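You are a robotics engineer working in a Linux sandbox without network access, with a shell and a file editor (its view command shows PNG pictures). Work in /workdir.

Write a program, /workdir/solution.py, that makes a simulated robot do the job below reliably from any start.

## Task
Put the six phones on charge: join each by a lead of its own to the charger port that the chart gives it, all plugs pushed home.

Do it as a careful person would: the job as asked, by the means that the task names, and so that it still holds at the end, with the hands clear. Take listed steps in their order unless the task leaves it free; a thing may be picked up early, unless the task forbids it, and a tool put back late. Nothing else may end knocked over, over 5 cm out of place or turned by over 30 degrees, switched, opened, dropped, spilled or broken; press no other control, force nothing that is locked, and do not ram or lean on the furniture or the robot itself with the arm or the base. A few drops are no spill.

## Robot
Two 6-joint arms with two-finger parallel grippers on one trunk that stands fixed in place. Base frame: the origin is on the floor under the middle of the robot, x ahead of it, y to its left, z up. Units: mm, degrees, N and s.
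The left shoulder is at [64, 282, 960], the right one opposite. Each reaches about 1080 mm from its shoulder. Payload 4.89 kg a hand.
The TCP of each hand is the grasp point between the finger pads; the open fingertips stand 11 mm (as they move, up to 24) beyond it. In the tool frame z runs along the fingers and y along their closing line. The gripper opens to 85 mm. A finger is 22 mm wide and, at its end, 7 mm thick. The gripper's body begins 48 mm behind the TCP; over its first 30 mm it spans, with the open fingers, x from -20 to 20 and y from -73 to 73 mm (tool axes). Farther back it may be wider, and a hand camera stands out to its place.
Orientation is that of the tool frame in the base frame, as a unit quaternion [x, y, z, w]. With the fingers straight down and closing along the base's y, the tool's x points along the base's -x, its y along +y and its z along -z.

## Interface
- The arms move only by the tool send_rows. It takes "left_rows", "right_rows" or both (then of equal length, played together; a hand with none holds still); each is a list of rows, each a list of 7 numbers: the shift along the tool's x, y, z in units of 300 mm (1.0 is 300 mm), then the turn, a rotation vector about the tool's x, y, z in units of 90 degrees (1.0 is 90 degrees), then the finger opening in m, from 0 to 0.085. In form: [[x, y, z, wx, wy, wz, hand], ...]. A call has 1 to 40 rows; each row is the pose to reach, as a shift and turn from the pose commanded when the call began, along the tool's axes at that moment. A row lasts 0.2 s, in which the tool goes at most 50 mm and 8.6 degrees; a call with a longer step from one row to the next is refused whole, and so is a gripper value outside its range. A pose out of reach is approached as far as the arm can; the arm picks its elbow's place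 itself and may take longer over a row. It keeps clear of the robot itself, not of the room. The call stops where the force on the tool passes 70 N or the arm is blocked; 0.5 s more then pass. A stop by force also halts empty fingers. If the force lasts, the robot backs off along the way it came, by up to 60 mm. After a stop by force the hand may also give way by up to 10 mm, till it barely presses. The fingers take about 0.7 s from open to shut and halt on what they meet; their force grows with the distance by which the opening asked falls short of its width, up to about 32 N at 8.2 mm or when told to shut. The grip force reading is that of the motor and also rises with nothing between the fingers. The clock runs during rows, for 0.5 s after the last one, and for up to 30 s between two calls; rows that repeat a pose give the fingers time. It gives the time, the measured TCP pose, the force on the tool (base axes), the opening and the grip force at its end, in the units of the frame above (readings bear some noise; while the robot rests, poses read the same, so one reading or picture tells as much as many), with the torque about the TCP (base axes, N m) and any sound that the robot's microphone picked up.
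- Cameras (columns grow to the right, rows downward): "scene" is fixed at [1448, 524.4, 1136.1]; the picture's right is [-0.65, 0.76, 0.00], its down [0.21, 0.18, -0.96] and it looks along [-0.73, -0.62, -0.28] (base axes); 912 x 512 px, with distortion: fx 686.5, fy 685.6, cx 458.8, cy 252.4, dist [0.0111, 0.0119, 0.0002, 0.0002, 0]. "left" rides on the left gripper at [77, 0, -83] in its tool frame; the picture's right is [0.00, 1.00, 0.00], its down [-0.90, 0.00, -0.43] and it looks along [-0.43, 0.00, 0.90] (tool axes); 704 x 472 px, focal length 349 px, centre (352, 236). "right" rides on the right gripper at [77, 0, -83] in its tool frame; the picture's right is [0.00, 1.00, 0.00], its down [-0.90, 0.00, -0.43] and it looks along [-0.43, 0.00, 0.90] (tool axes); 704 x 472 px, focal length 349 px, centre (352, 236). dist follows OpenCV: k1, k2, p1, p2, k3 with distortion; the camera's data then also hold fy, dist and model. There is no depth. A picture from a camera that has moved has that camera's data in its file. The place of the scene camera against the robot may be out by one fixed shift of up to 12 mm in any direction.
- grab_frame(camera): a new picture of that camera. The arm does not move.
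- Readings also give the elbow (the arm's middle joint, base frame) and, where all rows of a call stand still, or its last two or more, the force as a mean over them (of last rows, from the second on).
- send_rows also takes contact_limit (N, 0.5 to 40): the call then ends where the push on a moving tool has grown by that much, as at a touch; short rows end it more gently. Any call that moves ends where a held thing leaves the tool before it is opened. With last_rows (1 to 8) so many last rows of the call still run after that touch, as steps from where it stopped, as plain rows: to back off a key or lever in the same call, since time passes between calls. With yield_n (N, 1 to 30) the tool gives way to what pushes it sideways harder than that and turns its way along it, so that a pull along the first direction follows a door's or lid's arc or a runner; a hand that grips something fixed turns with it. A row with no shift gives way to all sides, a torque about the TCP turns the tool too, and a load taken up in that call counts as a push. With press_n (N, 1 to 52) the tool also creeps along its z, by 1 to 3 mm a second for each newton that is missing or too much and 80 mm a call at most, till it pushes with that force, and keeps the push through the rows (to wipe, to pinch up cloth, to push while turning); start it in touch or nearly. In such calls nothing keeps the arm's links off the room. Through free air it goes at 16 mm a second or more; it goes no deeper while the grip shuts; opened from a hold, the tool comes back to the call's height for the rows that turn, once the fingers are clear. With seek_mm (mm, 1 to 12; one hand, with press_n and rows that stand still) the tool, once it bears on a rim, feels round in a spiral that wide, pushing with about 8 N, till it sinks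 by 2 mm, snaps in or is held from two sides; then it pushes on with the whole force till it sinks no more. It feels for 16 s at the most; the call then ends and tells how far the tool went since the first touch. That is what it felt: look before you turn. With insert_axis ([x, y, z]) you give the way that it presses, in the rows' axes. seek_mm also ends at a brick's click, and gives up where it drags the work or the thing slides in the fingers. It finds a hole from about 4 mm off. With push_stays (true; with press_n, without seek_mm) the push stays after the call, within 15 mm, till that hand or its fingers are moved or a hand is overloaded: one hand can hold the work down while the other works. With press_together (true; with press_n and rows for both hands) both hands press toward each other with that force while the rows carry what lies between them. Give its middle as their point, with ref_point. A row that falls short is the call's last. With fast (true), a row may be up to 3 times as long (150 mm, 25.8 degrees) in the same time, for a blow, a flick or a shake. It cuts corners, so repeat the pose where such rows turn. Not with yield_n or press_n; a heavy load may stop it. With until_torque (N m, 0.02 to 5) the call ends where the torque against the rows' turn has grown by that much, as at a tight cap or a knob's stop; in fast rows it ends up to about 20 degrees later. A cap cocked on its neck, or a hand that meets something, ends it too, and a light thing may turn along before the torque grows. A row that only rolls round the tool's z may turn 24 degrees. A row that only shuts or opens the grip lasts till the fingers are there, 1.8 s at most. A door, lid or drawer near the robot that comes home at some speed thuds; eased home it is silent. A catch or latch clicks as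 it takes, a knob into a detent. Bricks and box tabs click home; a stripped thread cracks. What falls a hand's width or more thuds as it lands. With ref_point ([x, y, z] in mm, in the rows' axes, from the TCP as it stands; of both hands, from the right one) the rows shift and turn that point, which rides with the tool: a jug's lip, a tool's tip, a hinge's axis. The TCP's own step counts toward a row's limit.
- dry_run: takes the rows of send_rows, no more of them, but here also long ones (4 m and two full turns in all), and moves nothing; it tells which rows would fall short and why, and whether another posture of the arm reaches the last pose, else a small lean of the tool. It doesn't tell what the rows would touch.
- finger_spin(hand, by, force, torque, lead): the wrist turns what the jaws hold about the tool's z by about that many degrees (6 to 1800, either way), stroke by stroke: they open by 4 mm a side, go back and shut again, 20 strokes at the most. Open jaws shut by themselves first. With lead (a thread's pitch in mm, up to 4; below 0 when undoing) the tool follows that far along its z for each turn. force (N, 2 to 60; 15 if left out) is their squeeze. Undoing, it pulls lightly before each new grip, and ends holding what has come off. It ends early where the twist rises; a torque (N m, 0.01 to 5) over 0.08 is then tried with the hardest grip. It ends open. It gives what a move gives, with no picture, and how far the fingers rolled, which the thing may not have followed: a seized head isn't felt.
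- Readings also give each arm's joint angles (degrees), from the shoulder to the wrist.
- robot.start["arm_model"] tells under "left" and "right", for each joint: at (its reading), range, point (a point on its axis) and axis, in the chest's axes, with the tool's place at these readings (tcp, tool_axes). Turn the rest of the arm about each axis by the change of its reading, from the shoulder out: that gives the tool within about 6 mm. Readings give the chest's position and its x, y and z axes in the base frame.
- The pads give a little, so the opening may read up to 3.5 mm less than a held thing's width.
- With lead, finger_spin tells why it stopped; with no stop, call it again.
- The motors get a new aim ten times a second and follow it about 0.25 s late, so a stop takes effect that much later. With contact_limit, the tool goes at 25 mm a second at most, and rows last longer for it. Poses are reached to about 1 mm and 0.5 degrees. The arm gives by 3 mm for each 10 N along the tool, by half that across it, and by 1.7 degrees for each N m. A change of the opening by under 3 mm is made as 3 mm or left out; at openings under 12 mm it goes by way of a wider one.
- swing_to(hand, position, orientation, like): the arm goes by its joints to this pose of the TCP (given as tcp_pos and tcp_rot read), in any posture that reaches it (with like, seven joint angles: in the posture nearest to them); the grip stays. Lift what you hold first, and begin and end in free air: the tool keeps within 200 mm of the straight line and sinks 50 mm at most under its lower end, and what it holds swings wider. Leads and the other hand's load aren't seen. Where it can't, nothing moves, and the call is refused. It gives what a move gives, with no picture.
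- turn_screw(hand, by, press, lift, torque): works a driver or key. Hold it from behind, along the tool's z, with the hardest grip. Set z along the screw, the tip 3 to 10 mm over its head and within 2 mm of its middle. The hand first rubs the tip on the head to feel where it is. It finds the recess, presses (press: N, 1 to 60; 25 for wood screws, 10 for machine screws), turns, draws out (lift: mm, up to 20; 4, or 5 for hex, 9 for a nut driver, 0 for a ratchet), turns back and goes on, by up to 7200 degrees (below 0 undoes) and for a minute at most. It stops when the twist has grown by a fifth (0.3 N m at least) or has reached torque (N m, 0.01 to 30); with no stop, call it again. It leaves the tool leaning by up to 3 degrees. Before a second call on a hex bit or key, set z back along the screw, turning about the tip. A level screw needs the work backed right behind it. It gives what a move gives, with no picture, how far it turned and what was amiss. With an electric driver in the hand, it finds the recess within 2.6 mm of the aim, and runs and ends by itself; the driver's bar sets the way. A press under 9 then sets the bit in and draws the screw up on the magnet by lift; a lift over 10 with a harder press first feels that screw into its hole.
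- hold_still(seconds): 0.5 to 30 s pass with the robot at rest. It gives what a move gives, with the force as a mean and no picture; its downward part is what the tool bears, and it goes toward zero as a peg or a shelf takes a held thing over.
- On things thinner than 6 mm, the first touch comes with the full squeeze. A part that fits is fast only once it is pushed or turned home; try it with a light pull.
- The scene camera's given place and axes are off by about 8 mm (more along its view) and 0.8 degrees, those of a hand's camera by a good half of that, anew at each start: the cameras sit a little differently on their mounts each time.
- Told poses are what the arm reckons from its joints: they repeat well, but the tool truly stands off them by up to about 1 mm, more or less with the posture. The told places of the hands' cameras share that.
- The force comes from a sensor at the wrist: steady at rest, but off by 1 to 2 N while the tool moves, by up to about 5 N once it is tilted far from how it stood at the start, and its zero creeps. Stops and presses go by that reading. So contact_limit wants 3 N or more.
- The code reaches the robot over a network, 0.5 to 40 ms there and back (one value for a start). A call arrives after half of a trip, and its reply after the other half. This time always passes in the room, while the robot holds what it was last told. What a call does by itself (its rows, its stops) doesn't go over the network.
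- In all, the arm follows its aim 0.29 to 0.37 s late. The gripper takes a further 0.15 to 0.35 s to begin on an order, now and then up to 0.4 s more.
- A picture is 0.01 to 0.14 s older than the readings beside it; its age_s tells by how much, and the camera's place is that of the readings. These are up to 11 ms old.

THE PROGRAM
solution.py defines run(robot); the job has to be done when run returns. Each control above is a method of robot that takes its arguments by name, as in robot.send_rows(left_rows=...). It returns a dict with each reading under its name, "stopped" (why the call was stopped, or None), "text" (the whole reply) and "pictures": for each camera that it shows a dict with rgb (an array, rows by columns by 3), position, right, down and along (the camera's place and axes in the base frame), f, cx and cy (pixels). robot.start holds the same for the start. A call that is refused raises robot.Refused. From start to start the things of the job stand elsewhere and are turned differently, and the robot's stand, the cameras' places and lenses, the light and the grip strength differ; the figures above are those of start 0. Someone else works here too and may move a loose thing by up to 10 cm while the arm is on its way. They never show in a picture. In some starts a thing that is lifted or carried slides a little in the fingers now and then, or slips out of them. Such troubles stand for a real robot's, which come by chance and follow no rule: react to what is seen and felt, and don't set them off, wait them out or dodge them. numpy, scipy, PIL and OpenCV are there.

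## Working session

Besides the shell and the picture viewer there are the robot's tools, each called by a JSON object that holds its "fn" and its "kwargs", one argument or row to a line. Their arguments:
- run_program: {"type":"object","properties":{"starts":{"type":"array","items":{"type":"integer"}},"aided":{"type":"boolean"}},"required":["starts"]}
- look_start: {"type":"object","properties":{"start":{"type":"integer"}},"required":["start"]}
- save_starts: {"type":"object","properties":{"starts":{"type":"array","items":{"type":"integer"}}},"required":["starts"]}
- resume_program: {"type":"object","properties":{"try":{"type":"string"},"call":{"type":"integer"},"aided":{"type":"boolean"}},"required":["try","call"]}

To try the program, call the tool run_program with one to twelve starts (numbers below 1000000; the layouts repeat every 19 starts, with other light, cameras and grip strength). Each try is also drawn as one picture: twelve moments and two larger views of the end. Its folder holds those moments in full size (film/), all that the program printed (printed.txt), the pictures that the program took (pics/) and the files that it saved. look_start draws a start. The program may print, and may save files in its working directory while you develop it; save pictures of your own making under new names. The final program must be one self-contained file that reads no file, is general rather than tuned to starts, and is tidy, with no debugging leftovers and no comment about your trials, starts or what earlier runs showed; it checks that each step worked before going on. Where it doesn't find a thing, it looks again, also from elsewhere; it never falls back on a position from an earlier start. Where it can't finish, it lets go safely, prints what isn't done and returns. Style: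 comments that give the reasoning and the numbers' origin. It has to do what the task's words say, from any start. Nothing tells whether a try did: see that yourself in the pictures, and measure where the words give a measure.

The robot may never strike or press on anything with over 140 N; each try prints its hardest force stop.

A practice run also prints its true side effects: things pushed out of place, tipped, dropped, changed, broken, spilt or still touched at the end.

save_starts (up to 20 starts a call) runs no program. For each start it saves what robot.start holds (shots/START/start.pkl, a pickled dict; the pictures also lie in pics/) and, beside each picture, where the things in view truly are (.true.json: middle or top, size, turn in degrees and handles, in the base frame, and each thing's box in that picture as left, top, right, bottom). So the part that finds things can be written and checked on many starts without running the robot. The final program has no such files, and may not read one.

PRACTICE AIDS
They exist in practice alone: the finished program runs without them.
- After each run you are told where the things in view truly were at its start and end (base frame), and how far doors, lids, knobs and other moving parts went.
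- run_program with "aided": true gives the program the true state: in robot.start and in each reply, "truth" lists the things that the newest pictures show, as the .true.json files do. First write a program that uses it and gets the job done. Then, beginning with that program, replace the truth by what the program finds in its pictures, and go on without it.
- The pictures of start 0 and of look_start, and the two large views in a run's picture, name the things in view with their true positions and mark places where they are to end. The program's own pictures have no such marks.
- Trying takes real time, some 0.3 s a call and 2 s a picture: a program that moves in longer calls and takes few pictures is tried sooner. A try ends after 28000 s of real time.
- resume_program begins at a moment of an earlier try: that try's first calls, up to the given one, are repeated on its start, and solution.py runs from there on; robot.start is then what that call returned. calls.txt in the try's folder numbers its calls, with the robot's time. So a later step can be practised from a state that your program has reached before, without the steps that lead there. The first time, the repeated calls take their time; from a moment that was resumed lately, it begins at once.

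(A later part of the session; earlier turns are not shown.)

{"fn": "run_program", "kwargs": {
  "starts": [3024,3025,3026,3027,3028,3029,3030,3031,3032,3033,3034,3035]
}}

```text
start 3024: the program ran to its end; ended at 677 s after 363 calls; force stops 0; side effects: none; picture: runs/049_start3024/film.png
truly, at the start (base frame, mm): white charging lead middle [967.0, 76.0, 743.0]; wide white plug middle [1035.0, -13.0, 744.0], turned -155.0 degrees; small white plug middle [1001.0, -32.0, 743.0], turned -153.0 degrees; black charging lead middle [953.0, 125.0, 743.0]; wide black plug middle [927.0, 4.0, 744.0], turned 158.0 degrees; small black plug middle [891.0, 45.0, 743.0], turned 167.0 degrees; white charging lead middle [830.0, 113.0, 742.0]; wide white plug middle [845.0, 1.0, 744.0], turned 178.0 degrees; small white plug middle [807.0, 3.0, 743.0], turned 178.0 degrees; black charging lead middle [737.0, 84.0, 742.0]; wide black plug middle [773.0, -23.0, 744.0], turned -171.0 degrees; small black plug middle [736.0, -28.0, 743.0], turned -171.0 degrees; white charging lead middle [669.0, 100.0, 742.0]; wide white plug middle [700.0, -8.0, 744.0], turned -174.0 degrees; small white plug middle [662.0, -12.0, 743.0], turned -174.0 degrees; black charging lead middle [570.0, 140.0, 741.0]
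truly, at the end (base frame, mm): white charging lead middle [910.0, 3.0, 762.0]; wide white plug middle [915.0, -71.0, 766.0], turned 180.0 degrees; small white plug middle [912.0, -118.0, 809.0], turned 179.0 degrees; black charging lead middle [911.0, -19.0, 770.0]; wide black plug middle [819.0, -71.0, 766.0], turned 180.0 degrees; small black plug middle [989.0, -118.0, 809.0], turned -180.0 degrees; white charging lead middle [803.0, -4.0, 766.0]; wide white plug middle [867.0, -71.0, 766.0], turned 180.0 degrees; small white plug middle [757.0, -118.0, 809.0], turned 179.0 degrees; black charging lead middle [834.0, -3.0, 771.0]; wide black plug middle [771.0, -71.0, 766.0], turned -180.0 degrees; small black plug middle [834.0, -118.0, 809.0], turned 180.0 degrees; white charging lead middle [625.0, -15.0, 770.0]; wide white plug middle [675.0, -71.0, 766.0], turned 180.0 degrees; small white plug middle [678.0, -118.0, 809.0], turned -180.0 degrees; black charging lead middle [640.0, 5.0, 765.0]
All six phones are on charge.

start 3025: the program ran to its end; ended at 675 s after 353 calls; force stops 0; side effects: none; picture: runs/049_start3025/film.png
truly, at the start (base frame, mm): white charging lead middle [1032.0, -73.0, 742.0]; wide white plug middle [1059.0, -183.0, 744.0], turned -176.0 degrees; small white plug middle [1021.0, -185.0, 743.0], turned -176.0 degrees; black charging lead middle [953.0, 16.0, 742.0]; wide black plug middle [909.0, -88.0, 744.0], turned 147.0 degrees; small black plug middle [877.0, -67.0, 743.0], turned 147.0 degrees; white charging lead middle [805.0, -17.0, 742.0]; wide white plug middle [847.0, -119.0, 744.0], turned -171.0 degrees; small white plug middle [814.0, -132.0, 743.0], turned -172.0 degrees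; black charging lead middle [763.0, -13.0, 743.0]; wide black plug middle [767.0, -127.0, 744.0], turned 178.0 degrees; small black plug middle [732.0, -118.0, 743.0], turned 169.0 degrees; white charging lead middle [688.0, -25.0, 742.0]; wide white plug middle [690.0, -138.0, 744.0], turned 172.0 degrees; small white plug middle [653.0, -132.0, 743.0], turned 172.0 degrees; black charging lead middle [563.0, 26.0, 742.0]
truly, at the end (base frame, mm): white charging lead middle [923.0, -95.0, 768.0]; wide white plug middle [915.0, -171.0, 766.0], turned 180.0 degrees; small white plug middle [912.0, -218.0, 809.0], turned 180.0 degrees; black charging lead middle [910.0, -115.0, 776.0]; wide black plug middle [819.0, -171.0, 766.0], turned -180.0 degrees; small black plug middle [990.0, -218.0, 809.0], turned -180.0 degrees; white charging lead middle [803.0, -104.0, 765.0]; wide white plug middle [867.0, -171.0, 766.0], turned 180.0 degrees; small white plug middle [757.0, -218.0, 809.0], turned 179.0 degrees; black charging lead middle [835.0, -104.0, 769.0]; wide black plug middle [771.0, -171.0, 766.0], turned 180.0 degrees; small black plug middle [834.0, -218.0, 809.0], turned -180.0 degrees; white charging lead middle [622.0, -120.0, 770.0]; wide white plug middle [675.0, -171.0, 766.0], turned -180.0 degrees; small white plug middle [679.0, -218.0, 809.0], turned 180.0 degrees; black charging lead middle [641.0, -95.0, 765.0]
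All six phones are on charge.

start 3026: the program ran to its end; ended at 1977 s after 981 calls; force stops 0; side effects: none; picture: runs/049_start3026/film.png
truly, at the start (base frame, mm): white charging lead middle [947.0, 153.0, 742.0]; wide white plug middle [958.0, 41.0, 744.0], turned 176.0 degrees; small white plug middle [920.0, 44.0, 743.0], turned 176.0 degrees; black charging lead middle [876.0, 76.0, 746.0]; wide black plug middle [937.0, -16.0, 744.0], turned -156.0 degrees; small black plug middle [903.0, -31.0, 743.0], turned -156.0 degrees; white charging lead middle [869.0, 92.0, 742.0]; wide white plug middle [863.0, -20.0, 744.0], turned 167.0 degrees; small white plug middle [826.0, -12.0, 743.0], turned 167.0 degrees; black charging lead middle [742.0, 102.0, 743.0]; wide black plug middle [777.0, -10.0, 744.0], turned -167.0 degrees; small black plug middle [739.0, -4.0, 743.0], turned -168.0 degrees; white charging lead middle [690.0, 122.0, 742.0]; wide white plug middle [691.0, 19.0, 744.0], turned 164.0 degrees; small white plug middle [657.0, 6.0, 743.0], turned 172.0 degrees; black charging lead middle [607.0, 77.0, 742.0]
truly, at the end (base frame, mm): white charging lead middle [900.0, -1.0, 764.0]; wide white plug middle [915.0, -71.0, 766.0], turned 180.0 degrees; small white plug middle [912.0, -118.0, 809.0], turned -179.0 degrees; black charging lead middle [906.0, -24.0, 774.0]; wide black plug middle [819.0, -71.0, 766.0], turned 180.0 degrees; small black plug middle [989.0, -118.0, 809.0], turned -180.0 degrees; white charging lead middle [800.0, -39.0, 794.0]; wide white plug middle [867.0, -70.0, 766.0], turned -180.0 degrees; small white plug middle [755.0, -118.0, 809.0], turned -180.0 degrees; black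 charging lead middle [768.0, -39.0, 799.0]; wide black plug middle [771.0, -71.0, 766.0], turned 180.0 degrees; small black plug middle [833.0, -118.0, 808.0], turned -180.0 degrees; white charging lead middle [657.0, -25.0, 775.0]; wide white plug middle [675.0, -70.0, 766.0], turned 0.0 degrees; small white plug middle [677.0, -118.0, 809.0], turned -180.0 degrees; black charging lead middle [639.0, 5.0, 767.0]
All six phones are on charge.

start 3027: the program ran to its end; ended at 609 s after 324 calls; force stops 0; side effects: none; picture: runs/049_start3027/film.png
truly, at the start (base frame, mm): white charging lead middle [935.0, 124.0, 741.0]; wide white plug middle [956.0, 13.0, 744.0], turned -179.0 degrees; small white plug middle [918.0, 13.0, 743.0], turned -179.0 degrees; black charging lead middle [939.0, 30.0, 743.0]; wide black plug middle [946.0, -81.0, 744.0], turned 176.0 degrees; small black plug middle [908.0, -78.0, 743.0], turned 176.0 degrees; white charging lead middle [827.0, 74.0, 742.0]; wide white plug middle [836.0, -39.0, 744.0], turned 175.0 degrees; small white plug middle [798.0, -35.0, 743.0], turned 175.0 degrees; black charging lead middle [752.0, 21.0, 742.0]; wide black plug middle [782.0, -88.0, 744.0], turned -175.0 degrees; small black plug middle [744.0, -91.0, 743.0], turned -175.0 degrees; white charging lead middle [667.0, 73.0, 742.0]; wide white plug middle [713.0, -33.0, 744.0], turned -164.0 degrees; small white plug middle [674.0, -36.0, 743.0], turned -169.0 degrees; black charging lead middle [603.0, 123.0, 742.0]
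truly, at the end (base frame, mm): white charging lead middle [871.0, -62.0, 761.0]; wide white plug middle [915.0, -121.0, 766.0], turned 180.0 degrees; small white plug middle [911.0, -168.0, 809.0], turned -180.0 degrees; black charging lead middle [917.0, -69.0, 769.0]; wide black plug middle [819.0, -121.0, 766.0], turned 180.0 degrees; small black plug middle [990.0, -168.0, 809.0], turned -180.0 degrees; white charging lead middle [795.0, -58.0, 763.0]; wide white plug middle [867.0, -121.0, 766.0], turned -180.0 degrees; small white plug middle [757.0, -168.0, 809.0], turned 179.0 degrees; black charging lead middle [832.0, -54.0, 768.0]; wide black plug middle [771.0, -121.0, 766.0], turned 180.0 degrees; small black plug middle [833.0, -168.0, 809.0], turned -180.0 degrees; white charging lead middle [623.0, -68.0, 765.0]; wide white plug middle [675.0, -121.0, 766.0], turned 180.0 degrees; small white plug middle [677.0, -168.0, 809.0], turned -180.0 degrees; black charging lead middle [640.0, -44.0, 766.0]
All six phones are on charge.

start 3028: the program ran to its end; ended at 856 s after 431 calls; force stops 0; side effects: none; picture: runs/049_start3028/film.png
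truly, at the start (base frame, mm): white charging lead middle [1023.0, 164.0, 742.0]; wide white plug middle [992.0, 55.0, 744.0], turned 154.0 degrees; small white plug middle [958.0, 72.0, 743.0], turned 154.0 degrees; black charging lead middle [912.0, 112.0, 742.0]; wide black plug middle [940.0, 2.0, 744.0], turned -175.0 degrees; small black plug middle [902.0, -1.0, 743.0], turned -175.0 degrees; white charging lead middle [853.0, 97.0, 742.0]; wide white plug middle [866.0, -15.0, 744.0], turned 177.0 degrees; small white plug middle [828.0, -13.0, 743.0], turned 177.0 degrees; black charging lead middle [739.0, 81.0, 742.0]; wide black plug middle [782.0, -24.0, 744.0], turned -168.0 degrees; small black plug middle [745.0, -32.0, 743.0], turned -168.0 degrees; white charging lead middle [656.0, 129.0, 742.0]; wide white plug middle [690.0, 21.0, 744.0], turned -172.0 degrees; small white plug middle [652.0, 16.0, 743.0], turned -172.0 degrees; black charging lead middle [593.0, 97.0, 742.0]
truly, at the end (base frame, mm): white charging lead middle [966.0, -38.0, 761.0]; wide white plug middle [915.0, -71.0, 766.0], turned -180.0 degrees; small white plug middle [912.0, -118.0, 809.0], turned 180.0 degrees; black charging lead middle [916.0, -5.0, 774.0]; wide black plug middle [819.0, -71.0, 766.0], turned 180.0 degrees; small black plug middle [990.0, -118.0, 809.0], turned -180.0 degrees; white charging lead middle [797.0, -9.0, 761.0]; wide white plug middle [867.0, -70.0, 766.0], turned 180.0 degrees; small white plug middle [756.0, -118.0, 809.0], turned 179.0 degrees; black charging lead middle [766.0, -22.0, 762.0]; wide black plug middle [771.0, -71.0, 766.0], turned 180.0 degrees; small black plug middle [833.0, -118.0, 809.0], turned -180.0 degrees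; white charging lead middle [645.0, -2.0, 766.0]; wide white plug middle [675.0, -71.0, 766.0], turned 180.0 degrees; small white plug middle [678.0, -118.0, 809.0], turned 180.0 degrees; black charging lead middle [637.0, 5.0, 767.0]
All six phones are on charge.

start 3029: the program ran to its end; ended at 2713 s after 1347 calls; force stops 0; side effects: none; picture: runs/049_start3029/film.png
truly, at the start (base frame, mm): white charging lead middle [1009.0, 63.0, 742.0]; wide white plug middle [1014.0, -49.0, 744.0], turned 173.0 degrees; small white plug middle [976.0, -44.0, 743.0], turned 173.0 degrees; black charging lead middle [867.0, 116.0, 743.0]; wide black plug middle [934.0, 25.0, 744.0], turned -155.0 degrees; small black plug middle [900.0, 8.0, 744.0], turned -152.0 degrees; white charging lead middle [880.0, 108.0, 744.0]; wide white plug middle [836.0, 6.0, 744.0], turned 154.0 degrees; small white plug middle [804.0, 25.0, 743.0], turned 146.0 degrees; black charging lead middle [775.0, 91.0, 742.0]; wide black plug middle [785.0, -25.0, 744.0], turned -176.0 degrees; small black plug middle [765.0, -13.0, 743.0], turned -172.0 degrees; white charging lead middle [716.0, 96.0, 743.0]; wide white plug middle [709.0, -16.0, 744.0], turned 170.0 degrees; small white plug middle [673.0, -9.0, 743.0], turned 164.0 degrees; black charging lead middle [668.0, 109.0, 742.0]
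truly, at the end (base frame, mm): white charging lead middle [872.0, -7.0, 762.0]; wide white plug middle [915.0, -71.0, 766.0], turned 180.0 degrees; small white plug middle [911.0, -118.0, 809.0], turned -180.0 degrees; black charging lead middle [866.0, -47.0, 797.0]; wide black plug middle [819.0, -70.0, 765.0], turned -179.0 degrees; small black plug middle [990.0, -118.0, 809.0], turned 0.0 degrees; white charging lead middle [797.0, 17.0, 781.0]; wide white plug middle [866.0, -69.0, 767.0], turned -175.0 degrees; small white plug middle [785.0, 15.0, 750.0], turned 154.0 degrees; black charging lead middle [797.0, -25.0, 777.0]; wide black plug middle [762.0, -12.0, 744.0], turned 176.0 degrees; small black plug middle [791.0, -90.0, 787.0], turned 158.0 degrees; white charging lead middle [647.0, -1.0, 767.0]; wide white plug middle [675.0, -71.0, 766.0], turned 180.0 degrees; small white plug middle [677.0, -118.0, 809.0], turned 180.0 degrees; black charging lead middle [638.0, 5.0, 767.0]
Stopped: the small plug is not where it was seen
Not done: port 4 is not joined to phone 4 from the robot

start 3030: the program ran to its end; ended at 1108 s after 569 calls; force stops 0; side effects: none; picture: runs/049_start3030/film.png
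truly, at the start (base frame, mm): white charging lead middle [1034.0, 58.0, 742.0]; wide white plug middle [1049.0, -54.0, 744.0], turned 178.0 degrees; small white plug middle [1011.0, -53.0, 743.0], turned 178.0 degrees; black charging lead middle [837.0, 131.0, 742.0]; wide black plug middle [874.0, 24.0, 744.0], turned -171.0 degrees; small black plug middle [836.0, 18.0, 743.0], turned -171.0 degrees; white charging lead middle [828.0, 80.0, 743.0]; wide white plug middle [844.0, -30.0, 744.0], turned -178.0 degrees; small white plug middle [806.0, -31.0, 743.0], turned -178.0 degrees; black charging lead middle [750.0, 90.0, 742.0]; wide black plug middle [769.0, -21.0, 744.0], turned -180.0 degrees; small black plug middle [731.0, -21.0, 743.0], turned -180.0 degrees; white charging lead middle [664.0, 137.0, 742.0]; wide white plug middle [701.0, 30.0, 744.0], turned -171.0 degrees; small white plug middle [663.0, 24.0, 743.0], turned -171.0 degrees; black charging lead middle [580.0, 106.0, 742.0]
truly, at the end (base frame, mm): white charging lead middle [904.0, -2.0, 769.0]; wide white plug middle [915.0, -70.0, 765.0], turned 0.0 degrees; small white plug middle [911.0, -118.0, 809.0], turned -180.0 degrees; black charging lead middle [881.0, -24.0, 772.0]; wide black plug middle [819.0, -71.0, 766.0], turned 180.0 degrees; small black plug middle [989.0, -118.0, 809.0], turned -180.0 degrees; white charging lead middle [833.0, -4.0, 769.0]; wide white plug middle [867.0, -70.0, 766.0], turned 180.0 degrees; small white plug middle [757.0, -118.0, 809.0], turned 177.0 degrees; black charging lead middle [836.0, -2.0, 777.0]; wide black plug middle [771.0, -71.0, 766.0], turned 180.0 degrees; small black plug middle [833.0, -118.0, 809.0], turned -180.0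 degrees; white charging lead middle [646.0, -2.0, 766.0]; wide white plug middle [675.0, -71.0, 766.0], turned 180.0 degrees; small white plug middle [678.0, -118.0, 809.0], turned 180.0 degrees; black charging lead middle [638.0, 5.0, 767.0]
All six phones are on charge.

start 3031: the program ran to its end; ended at 3013 s after 1501 calls; force stops 0; side effects: none; picture: runs/049_start3031/film.png
truly, at the start (base frame, mm): white charging lead middle [993.0, 88.0, 742.0]; wide white plug middle [1015.0, -23.0, 744.0], turned -178.0 degrees; small white plug middle [977.0, -24.0, 743.0], turned -178.0 degrees; black charging lead middle [880.0, 69.0, 742.0]; wide black plug middle [927.0, -34.0, 744.0], turned -165.0 degrees; small black plug middle [890.0, -43.0, 743.0], turned -165.0 degrees; white charging lead middle [818.0, 110.0, 742.0]; wide white plug middle [845.0, 0.0, 744.0], turned -176.0 degrees; small white plug middle [807.0, -2.0, 743.0], turned -176.0 degrees; black charging lead middle [741.0, 76.0, 743.0]; wide black plug middle [775.0, -32.0, 744.0], turned -172.0 degrees; small black plug middle [737.0, -36.0, 743.0], turned -174.0 degrees; white charging lead middle [701.0, 139.0, 742.0]; wide white plug middle [706.0, 30.0, 744.0], turned 170.0 degrees; small white plug middle [673.0, 27.0, 743.0], turned 172.0 degrees; black charging lead middle [596.0, 26.0, 742.0]
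truly, at the end (base frame, mm): white charging lead middle [871.0, -22.0, 759.0]; wide white plug middle [915.0, -70.0, 766.0], turned 180.0 degrees; small white plug middle [911.0, -118.0, 808.0], turned -180.0 degrees; black charging lead middle [897.0, -43.0, 772.0]; wide black plug middle [819.0, -70.0, 766.0], turned 0.0 degrees; small black plug middle [990.0, -118.0, 809.0], turned -180.0 degrees; white charging lead middle [779.0, 25.0, 755.0]; wide white plug middle [867.0, -71.0, 766.0], turned 180.0 degrees; small white plug middle [734.0, -48.0, 746.0], turned 135.0 degrees; black charging lead middle [785.0, -75.0, 781.0]; wide black plug middle [771.0, -70.0, 766.0], turned 180.0 degrees; small black plug middle [834.0, -117.0, 809.0], turned 0.0 degrees; white charging lead middle [716.0, -10.0, 767.0]; wide white plug middle [675.0, -71.0, 766.0], turned -180.0 degrees; small white plug middle [678.0, -118.0, 809.0], turned 180.0 degrees; black charging lead middle [635.0, 2.0, 770.0]
Not done: the plug in phone 3 from the robot may not be pushed home

start 3032: the program ran to its end; ended at 701 s after 353 calls; force stops 0; side effects: none; picture: runs/049_start3032/film.png
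truly, at the start (base frame, mm): white charging lead middle [1010.0, 108.0, 742.0]; wide white plug middle [1016.0, -5.0, 744.0], turned 173.0 degrees; small white plug middle [978.0, 0.0, 743.0], turned 173.0 degrees; black charging lead middle [893.0, 110.0, 743.0]; wide black plug middle [937.0, 5.0, 744.0], turned -167.0 degrees; small black plug middle [900.0, -2.0, 744.0], turned -168.0 degrees; white charging lead middle [865.0, 72.0, 743.0]; wide white plug middle [848.0, -40.0, 744.0], turned 164.0 degrees; small white plug middle [812.0, -27.0, 743.0], turned 163.0 degrees; black charging lead middle [728.0, 114.0, 743.0]; wide black plug middle [768.0, 6.0, 744.0], turned -169.0 degrees; small black plug middle [729.0, 4.0, 743.0], turned -168.0 degrees; white charging lead middle [680.0, 99.0, 743.0]; wide white plug middle [697.0, -12.0, 744.0], turned 179.0 degrees; small white plug middle [658.0, -12.0, 743.0], turned 178.0 degrees; black charging lead middle [581.0, 72.0, 742.0]
truly, at the end (base frame, mm): white charging lead middle [893.0, 2.0, 765.0]; wide white plug middle [915.0, -70.0, 767.0], turned 180.0 degrees; small white plug middle [912.0, -118.0, 809.0], turned 180.0 degrees; black charging lead middle [899.0, -24.0, 772.0]; wide black plug middle [819.0, -71.0, 766.0], turned 180.0 degrees; small black plug middle [990.0, -118.0, 809.0], turned 180.0 degrees; white charging lead middle [800.0, -5.0, 764.0]; wide white plug middle [867.0, -70.0, 766.0], turned 180.0 degrees; small white plug middle [757.0, -118.0, 809.0], turned 179.0 degrees; black charging lead middle [759.0, -15.0, 768.0]; wide black plug middle [771.0, -71.0, 766.0], turned 180.0 degrees; small black plug middle [833.0, -118.0, 809.0], turned -180.0 degrees;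 white charging lead middle [659.0, 0.0, 765.0]; wide white plug middle [675.0, -71.0, 766.0], turned 180.0 degrees; small white plug middle [677.0, -118.0, 809.0], turned 180.0 degrees; black charging lead middle [642.0, 6.0, 768.0]
All six phones are on charge.

start 3033: the program ran to its end; ended at 659 s after 349 calls; force stops 0; side effects: none; picture: runs/049_start3033/film.png
truly, at the start (base frame, mm): white charging lead middle [937.0, 119.0, 742.0]; wide white plug middle [1008.0, 32.0, 744.0], turned -150.0 degrees; small white plug middle [975.0, 13.0, 743.0], turned -150.0 degrees; black charging lead middle [870.0, 96.0, 742.0]; wide black plug middle [924.0, -3.0, 744.0], turned -155.0 degrees; small black plug middle [890.0, -15.0, 743.0], turned -165.0 degrees; white charging lead middle [796.0, 128.0, 742.0]; wide white plug middle [830.0, 21.0, 744.0], turned -171.0 degrees; small white plug middle [793.0, 16.0, 743.0], turned -177.0 degrees; black charging lead middle [749.0, 69.0, 742.0]; wide black plug middle [776.0, -40.0, 744.0], turned -176.0 degrees; small black plug middle [738.0, -43.0, 743.0], turned -176.0 degrees; white charging lead middle [650.0, 104.0, 742.0]; wide white plug middle [702.0, 4.0, 744.0], turned -162.0 degrees; small white plug middle [665.0, -7.0, 743.0], turned -162.0 degrees; black charging lead middle [593.0, 100.0, 742.0]
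truly, at the end (base frame, mm): white charging lead middle [877.0, -3.0, 767.0]; wide white plug middle [915.0, -71.0, 766.0], turned 180.0 degrees; small white plug middle [912.0, -118.0, 809.0], turned 180.0 degrees; black charging lead middle [896.0, -24.0, 777.0]; wide black plug middle [819.0, -71.0, 766.0], turned 180.0 degrees; small black plug middle [989.0, -118.0, 809.0], turned -180.0 degrees; white charging lead middle [802.0, -6.0, 763.0]; wide white plug middle [867.0, -70.0, 766.0], turned 180.0 degrees; small white plug middle [757.0, -118.0, 809.0], turned 179.0 degrees; black charging lead middle [834.0, -4.0, 767.0]; wide black plug middle [771.0, -71.0, 766.0], turned 180.0 degrees; small black plug middle [833.0, -118.0, 809.0], turned -180.0 degrees; white charging lead middle [647.0, -2.0, 766.0]; wide white plug middle [675.0, -71.0, 766.0], turned 180.0 degrees; small white plug middle [679.0, -118.0, 809.0], turned 180.0 degrees; black charging lead middle [638.0, 5.0, 767.0]
All six phones are on charge.

start 3034: the program ran to its end; ended at 835 s after 424 calls; force stops 0; side effects: none; picture: runs/049_start3034/film.png
truly, at the start (base frame, mm): white charging lead middle [1015.0, 48.0, 742.0]; wide white plug middle [1012.0, -65.0, 744.0], turned 168.0 degrees; small white plug middle [974.0, -57.0, 743.0], turned 168.0 degrees; black charging lead middle [881.0, 133.0, 742.0]; wide black plug middle [876.0, 21.0, 744.0], turned 168.0 degrees; small black plug middle [839.0, 29.0, 743.0], turned 168.0 degrees; white charging lead middle [853.0, 77.0, 743.0]; wide white plug middle [851.0, -36.0, 744.0], turned 169.0 degrees; small white plug middle [814.0, -29.0, 743.0], turned 169.0 degrees; black charging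 lead middle [772.0, 75.0, 742.0]; wide black plug middle [780.0, -37.0, 744.0], turned 174.0 degrees; small black plug middle [742.0, -33.0, 743.0], turned 174.0 degrees; white charging lead middle [667.0, 84.0, 742.0]; wide white plug middle [704.0, -12.0, 744.0], turned -149.0 degrees; small white plug middle [672.0, -31.0, 743.0], turned -149.0 degrees; black charging lead middle [629.0, 159.0, 742.0]
truly, at the end (base frame, mm): white charging lead middle [864.0, -13.0, 765.0]; wide white plug middle [915.0, -71.0, 766.0], turned 180.0 degrees; small white plug middle [912.0, -118.0, 809.0], turned -180.0 degrees; black charging lead middle [918.0, -17.0, 770.0]; wide black plug middle [819.0, -70.0, 766.0], turned 180.0 degrees; small black plug middle [989.0, -118.0, 809.0], turned -180.0 degrees; white charging lead middle [803.0, -17.0, 760.0]; wide white plug middle [867.0, -70.0, 766.0], turned 180.0 degrees; small white plug middle [757.0, -118.0, 809.0], turned 179.0 degrees; black charging lead middle [831.0, -7.0, 771.0]; wide black plug middle [771.0, -71.0, 766.0], turned -180.0 degrees; small black plug middle [833.0, -118.0, 809.0], turned -180.0 degrees; white charging lead middle [633.0, -13.0, 784.0]; wide white plug middle [675.0, -70.0, 766.0], turned -180.0 degrees; small white plug middle [678.0, -118.0, 809.0], turned 180.0 degrees; black charging lead middle [640.0, 5.0, 765.0]
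All six phones are on charge.

start 3035: the program ran to its end; ended at 932 s after 498 calls; force stops 0; side effects: none; picture: runs/049_start3035/film.png
truly, at the start (base frame, mm): white charging lead middle [1015.0, 115.0, 742.0]; wide white plug middle [1009.0, 2.0, 744.0], turned 167.0 degrees; small white plug middle [972.0, 11.0, 743.0], turned 167.0 degrees; black charging lead middle [898.0, 105.0, 742.0]; wide black plug middle [922.0, -5.0, 744.0], turned -178.0 degrees; small black plug middle [884.0, -7.0, 743.0], turned -178.0 degrees; white charging lead middle [824.0, 78.0, 742.0]; wide white plug middle [844.0, -34.0, 744.0], turned -180.0 degrees; small white plug middle [806.0, -33.0, 743.0], turned -180.0 degrees; black charging lead middle [743.0, 68.0, 742.0]; wide black plug middle [770.0, -42.0, 744.0], turned -176.0 degrees; small black plug middle [732.0, -44.0, 743.0], turned -176.0 degrees; white charging lead middle [665.0, 78.0, 742.0]; wide white plug middle [691.0, -32.0, 744.0], turned -176.0 degrees; small white plug middle [653.0, -34.0, 743.0], turned -176.0 degrees; black charging lead middle [583.0, 126.0, 742.0]
truly, at the end (base frame, mm): white charging lead middle [878.0, -6.0, 763.0]; wide white plug middle [915.0, -71.0, 766.0], turned 180.0 degrees; small white plug middle [911.0, -118.0, 809.0], turned -179.0 degrees; black charging lead middle [918.0, -16.0, 769.0]; wide black plug middle [819.0, -71.0, 766.0], turned 180.0 degrees; small black plug middle [990.0, -118.0, 809.0], turned 180.0 degrees; white charging lead middle [798.0, -7.0, 763.0]; wide white plug middle [867.0, -70.0, 766.0], turned 180.0 degrees; small white plug middle [757.0, -118.0, 809.0], turned 179.0 degrees; black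 charging lead middle [833.0, -4.0, 767.0]; wide black plug middle [771.0, -71.0, 766.0], turned 180.0 degrees; small black plug middle [833.0, -118.0, 809.0], turned -180.0 degrees; white charging lead middle [622.0, -20.0, 770.0]; wide white plug middle [675.0, -71.0, 766.0], turned -180.0 degrees; small white plug middle [678.0, -118.0, 809.0], turned 180.0 degrees; black charging lead middle [640.0, 4.0, 765.0]
All six phones are on charge.
```

```bash
cd /workdir; ls runs/049_start3029 runs/049_start3029/film; head -c 1500 runs/049_start3029/calls.txt; ls runs/049_start3029/pics | wc -l; ls runs/049_start3029/pics | head -5
```

```text
runs/049_start3029:
calls.txt
film
film.png
pics
printed.txt
solution.py

runs/049_start3029/film:
00_0s.png
01_51s.png
02_133s.png
03_216s.png
04_427s.png
05_670s.png
06_928s.png
07_1147s.png
08_1580s.png
09_1950s.png
10_2533s.png
11_2713s.png
1 1.9 s send_rows
2 4.3 s send_rows
3 6.4 s send_rows
4 6.4 s grab_frame
5 9.2 s send_rows
6 9.2 s grab_frame
7 11.9 s send_rows
8 11.9 s grab_frame
9 13.4 s send_rows
10 13.4 s grab_frame
11 16.3 s send_rows
12 16.3 s grab_frame
13 18.8 s send_rows
14 18.8 s grab_frame
15 20.3 s send_rows
16 20.3 s grab_frame
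17 21.8 s send_rows
18 21.8 s grab_frame
19 27.0 s send_rows
20 28.7 s send_rows
21 29.8 s send_rows
22 32.0 s send_rows
23 32.1 s grab_frame
24 37.4 s send_rows
25 37.4 s grab_frame
26 39.0 s send_rows
27 39.0 s grab_frame
28 41.6 s send_rows
29 44.5 s send_rows
30 45.8 s send_rows
31 47.4 s send_rows
32 48.7 s send_rows
33 51.0 s send_rows
34 53.8 s send_rows
35 55.1 s send_rows
36 56.1 s send_rows
37 58.4 s send_rows
38 58.5 s grab_frame
39 64.0 s send_rows
40 64.0 s grab_frame
41 65.6 s send_rows
42 65.6 s grab_frame
43 68.2 s send_rows
44 70.9 s send_rows
45 72.4 s send_rows
46 74.0 s send_rows
47 75.1 s send_rows
48 76.0 s send_rows
49 77.7 s send_rows
50 78.8 s send_rows
51 83.0 s send_rows
52 85.3 s send_rows
53 87.6 s send_rows
54 90.2 s send_rows
55 91.7 s send_rows
56 93.0 s send_rows
57 94.5 s send_rows
58 96.7 s send_rows
59 96.8 s grab_frame
60 102.3 s send_rows
61 102.3 s grab_frame
62 103.9 s send_rows
63 103.9 s grab_frame
64 106.2 s send_rows
65 109.2 s send_rows
66 110.7 s send_rows
67 114.8 s send_rows
68 118.7 s send_rows
69 121.0 s send_rows
70 121.0 s grab_frame
71 126.4 s send_rows
72 126.4 s grab_frame
73 128.0 s send_rows
74 128.1 s grab_frame
742
000_left.json
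000_left.png
000_right.json
000_right.png
000_scene.json
```

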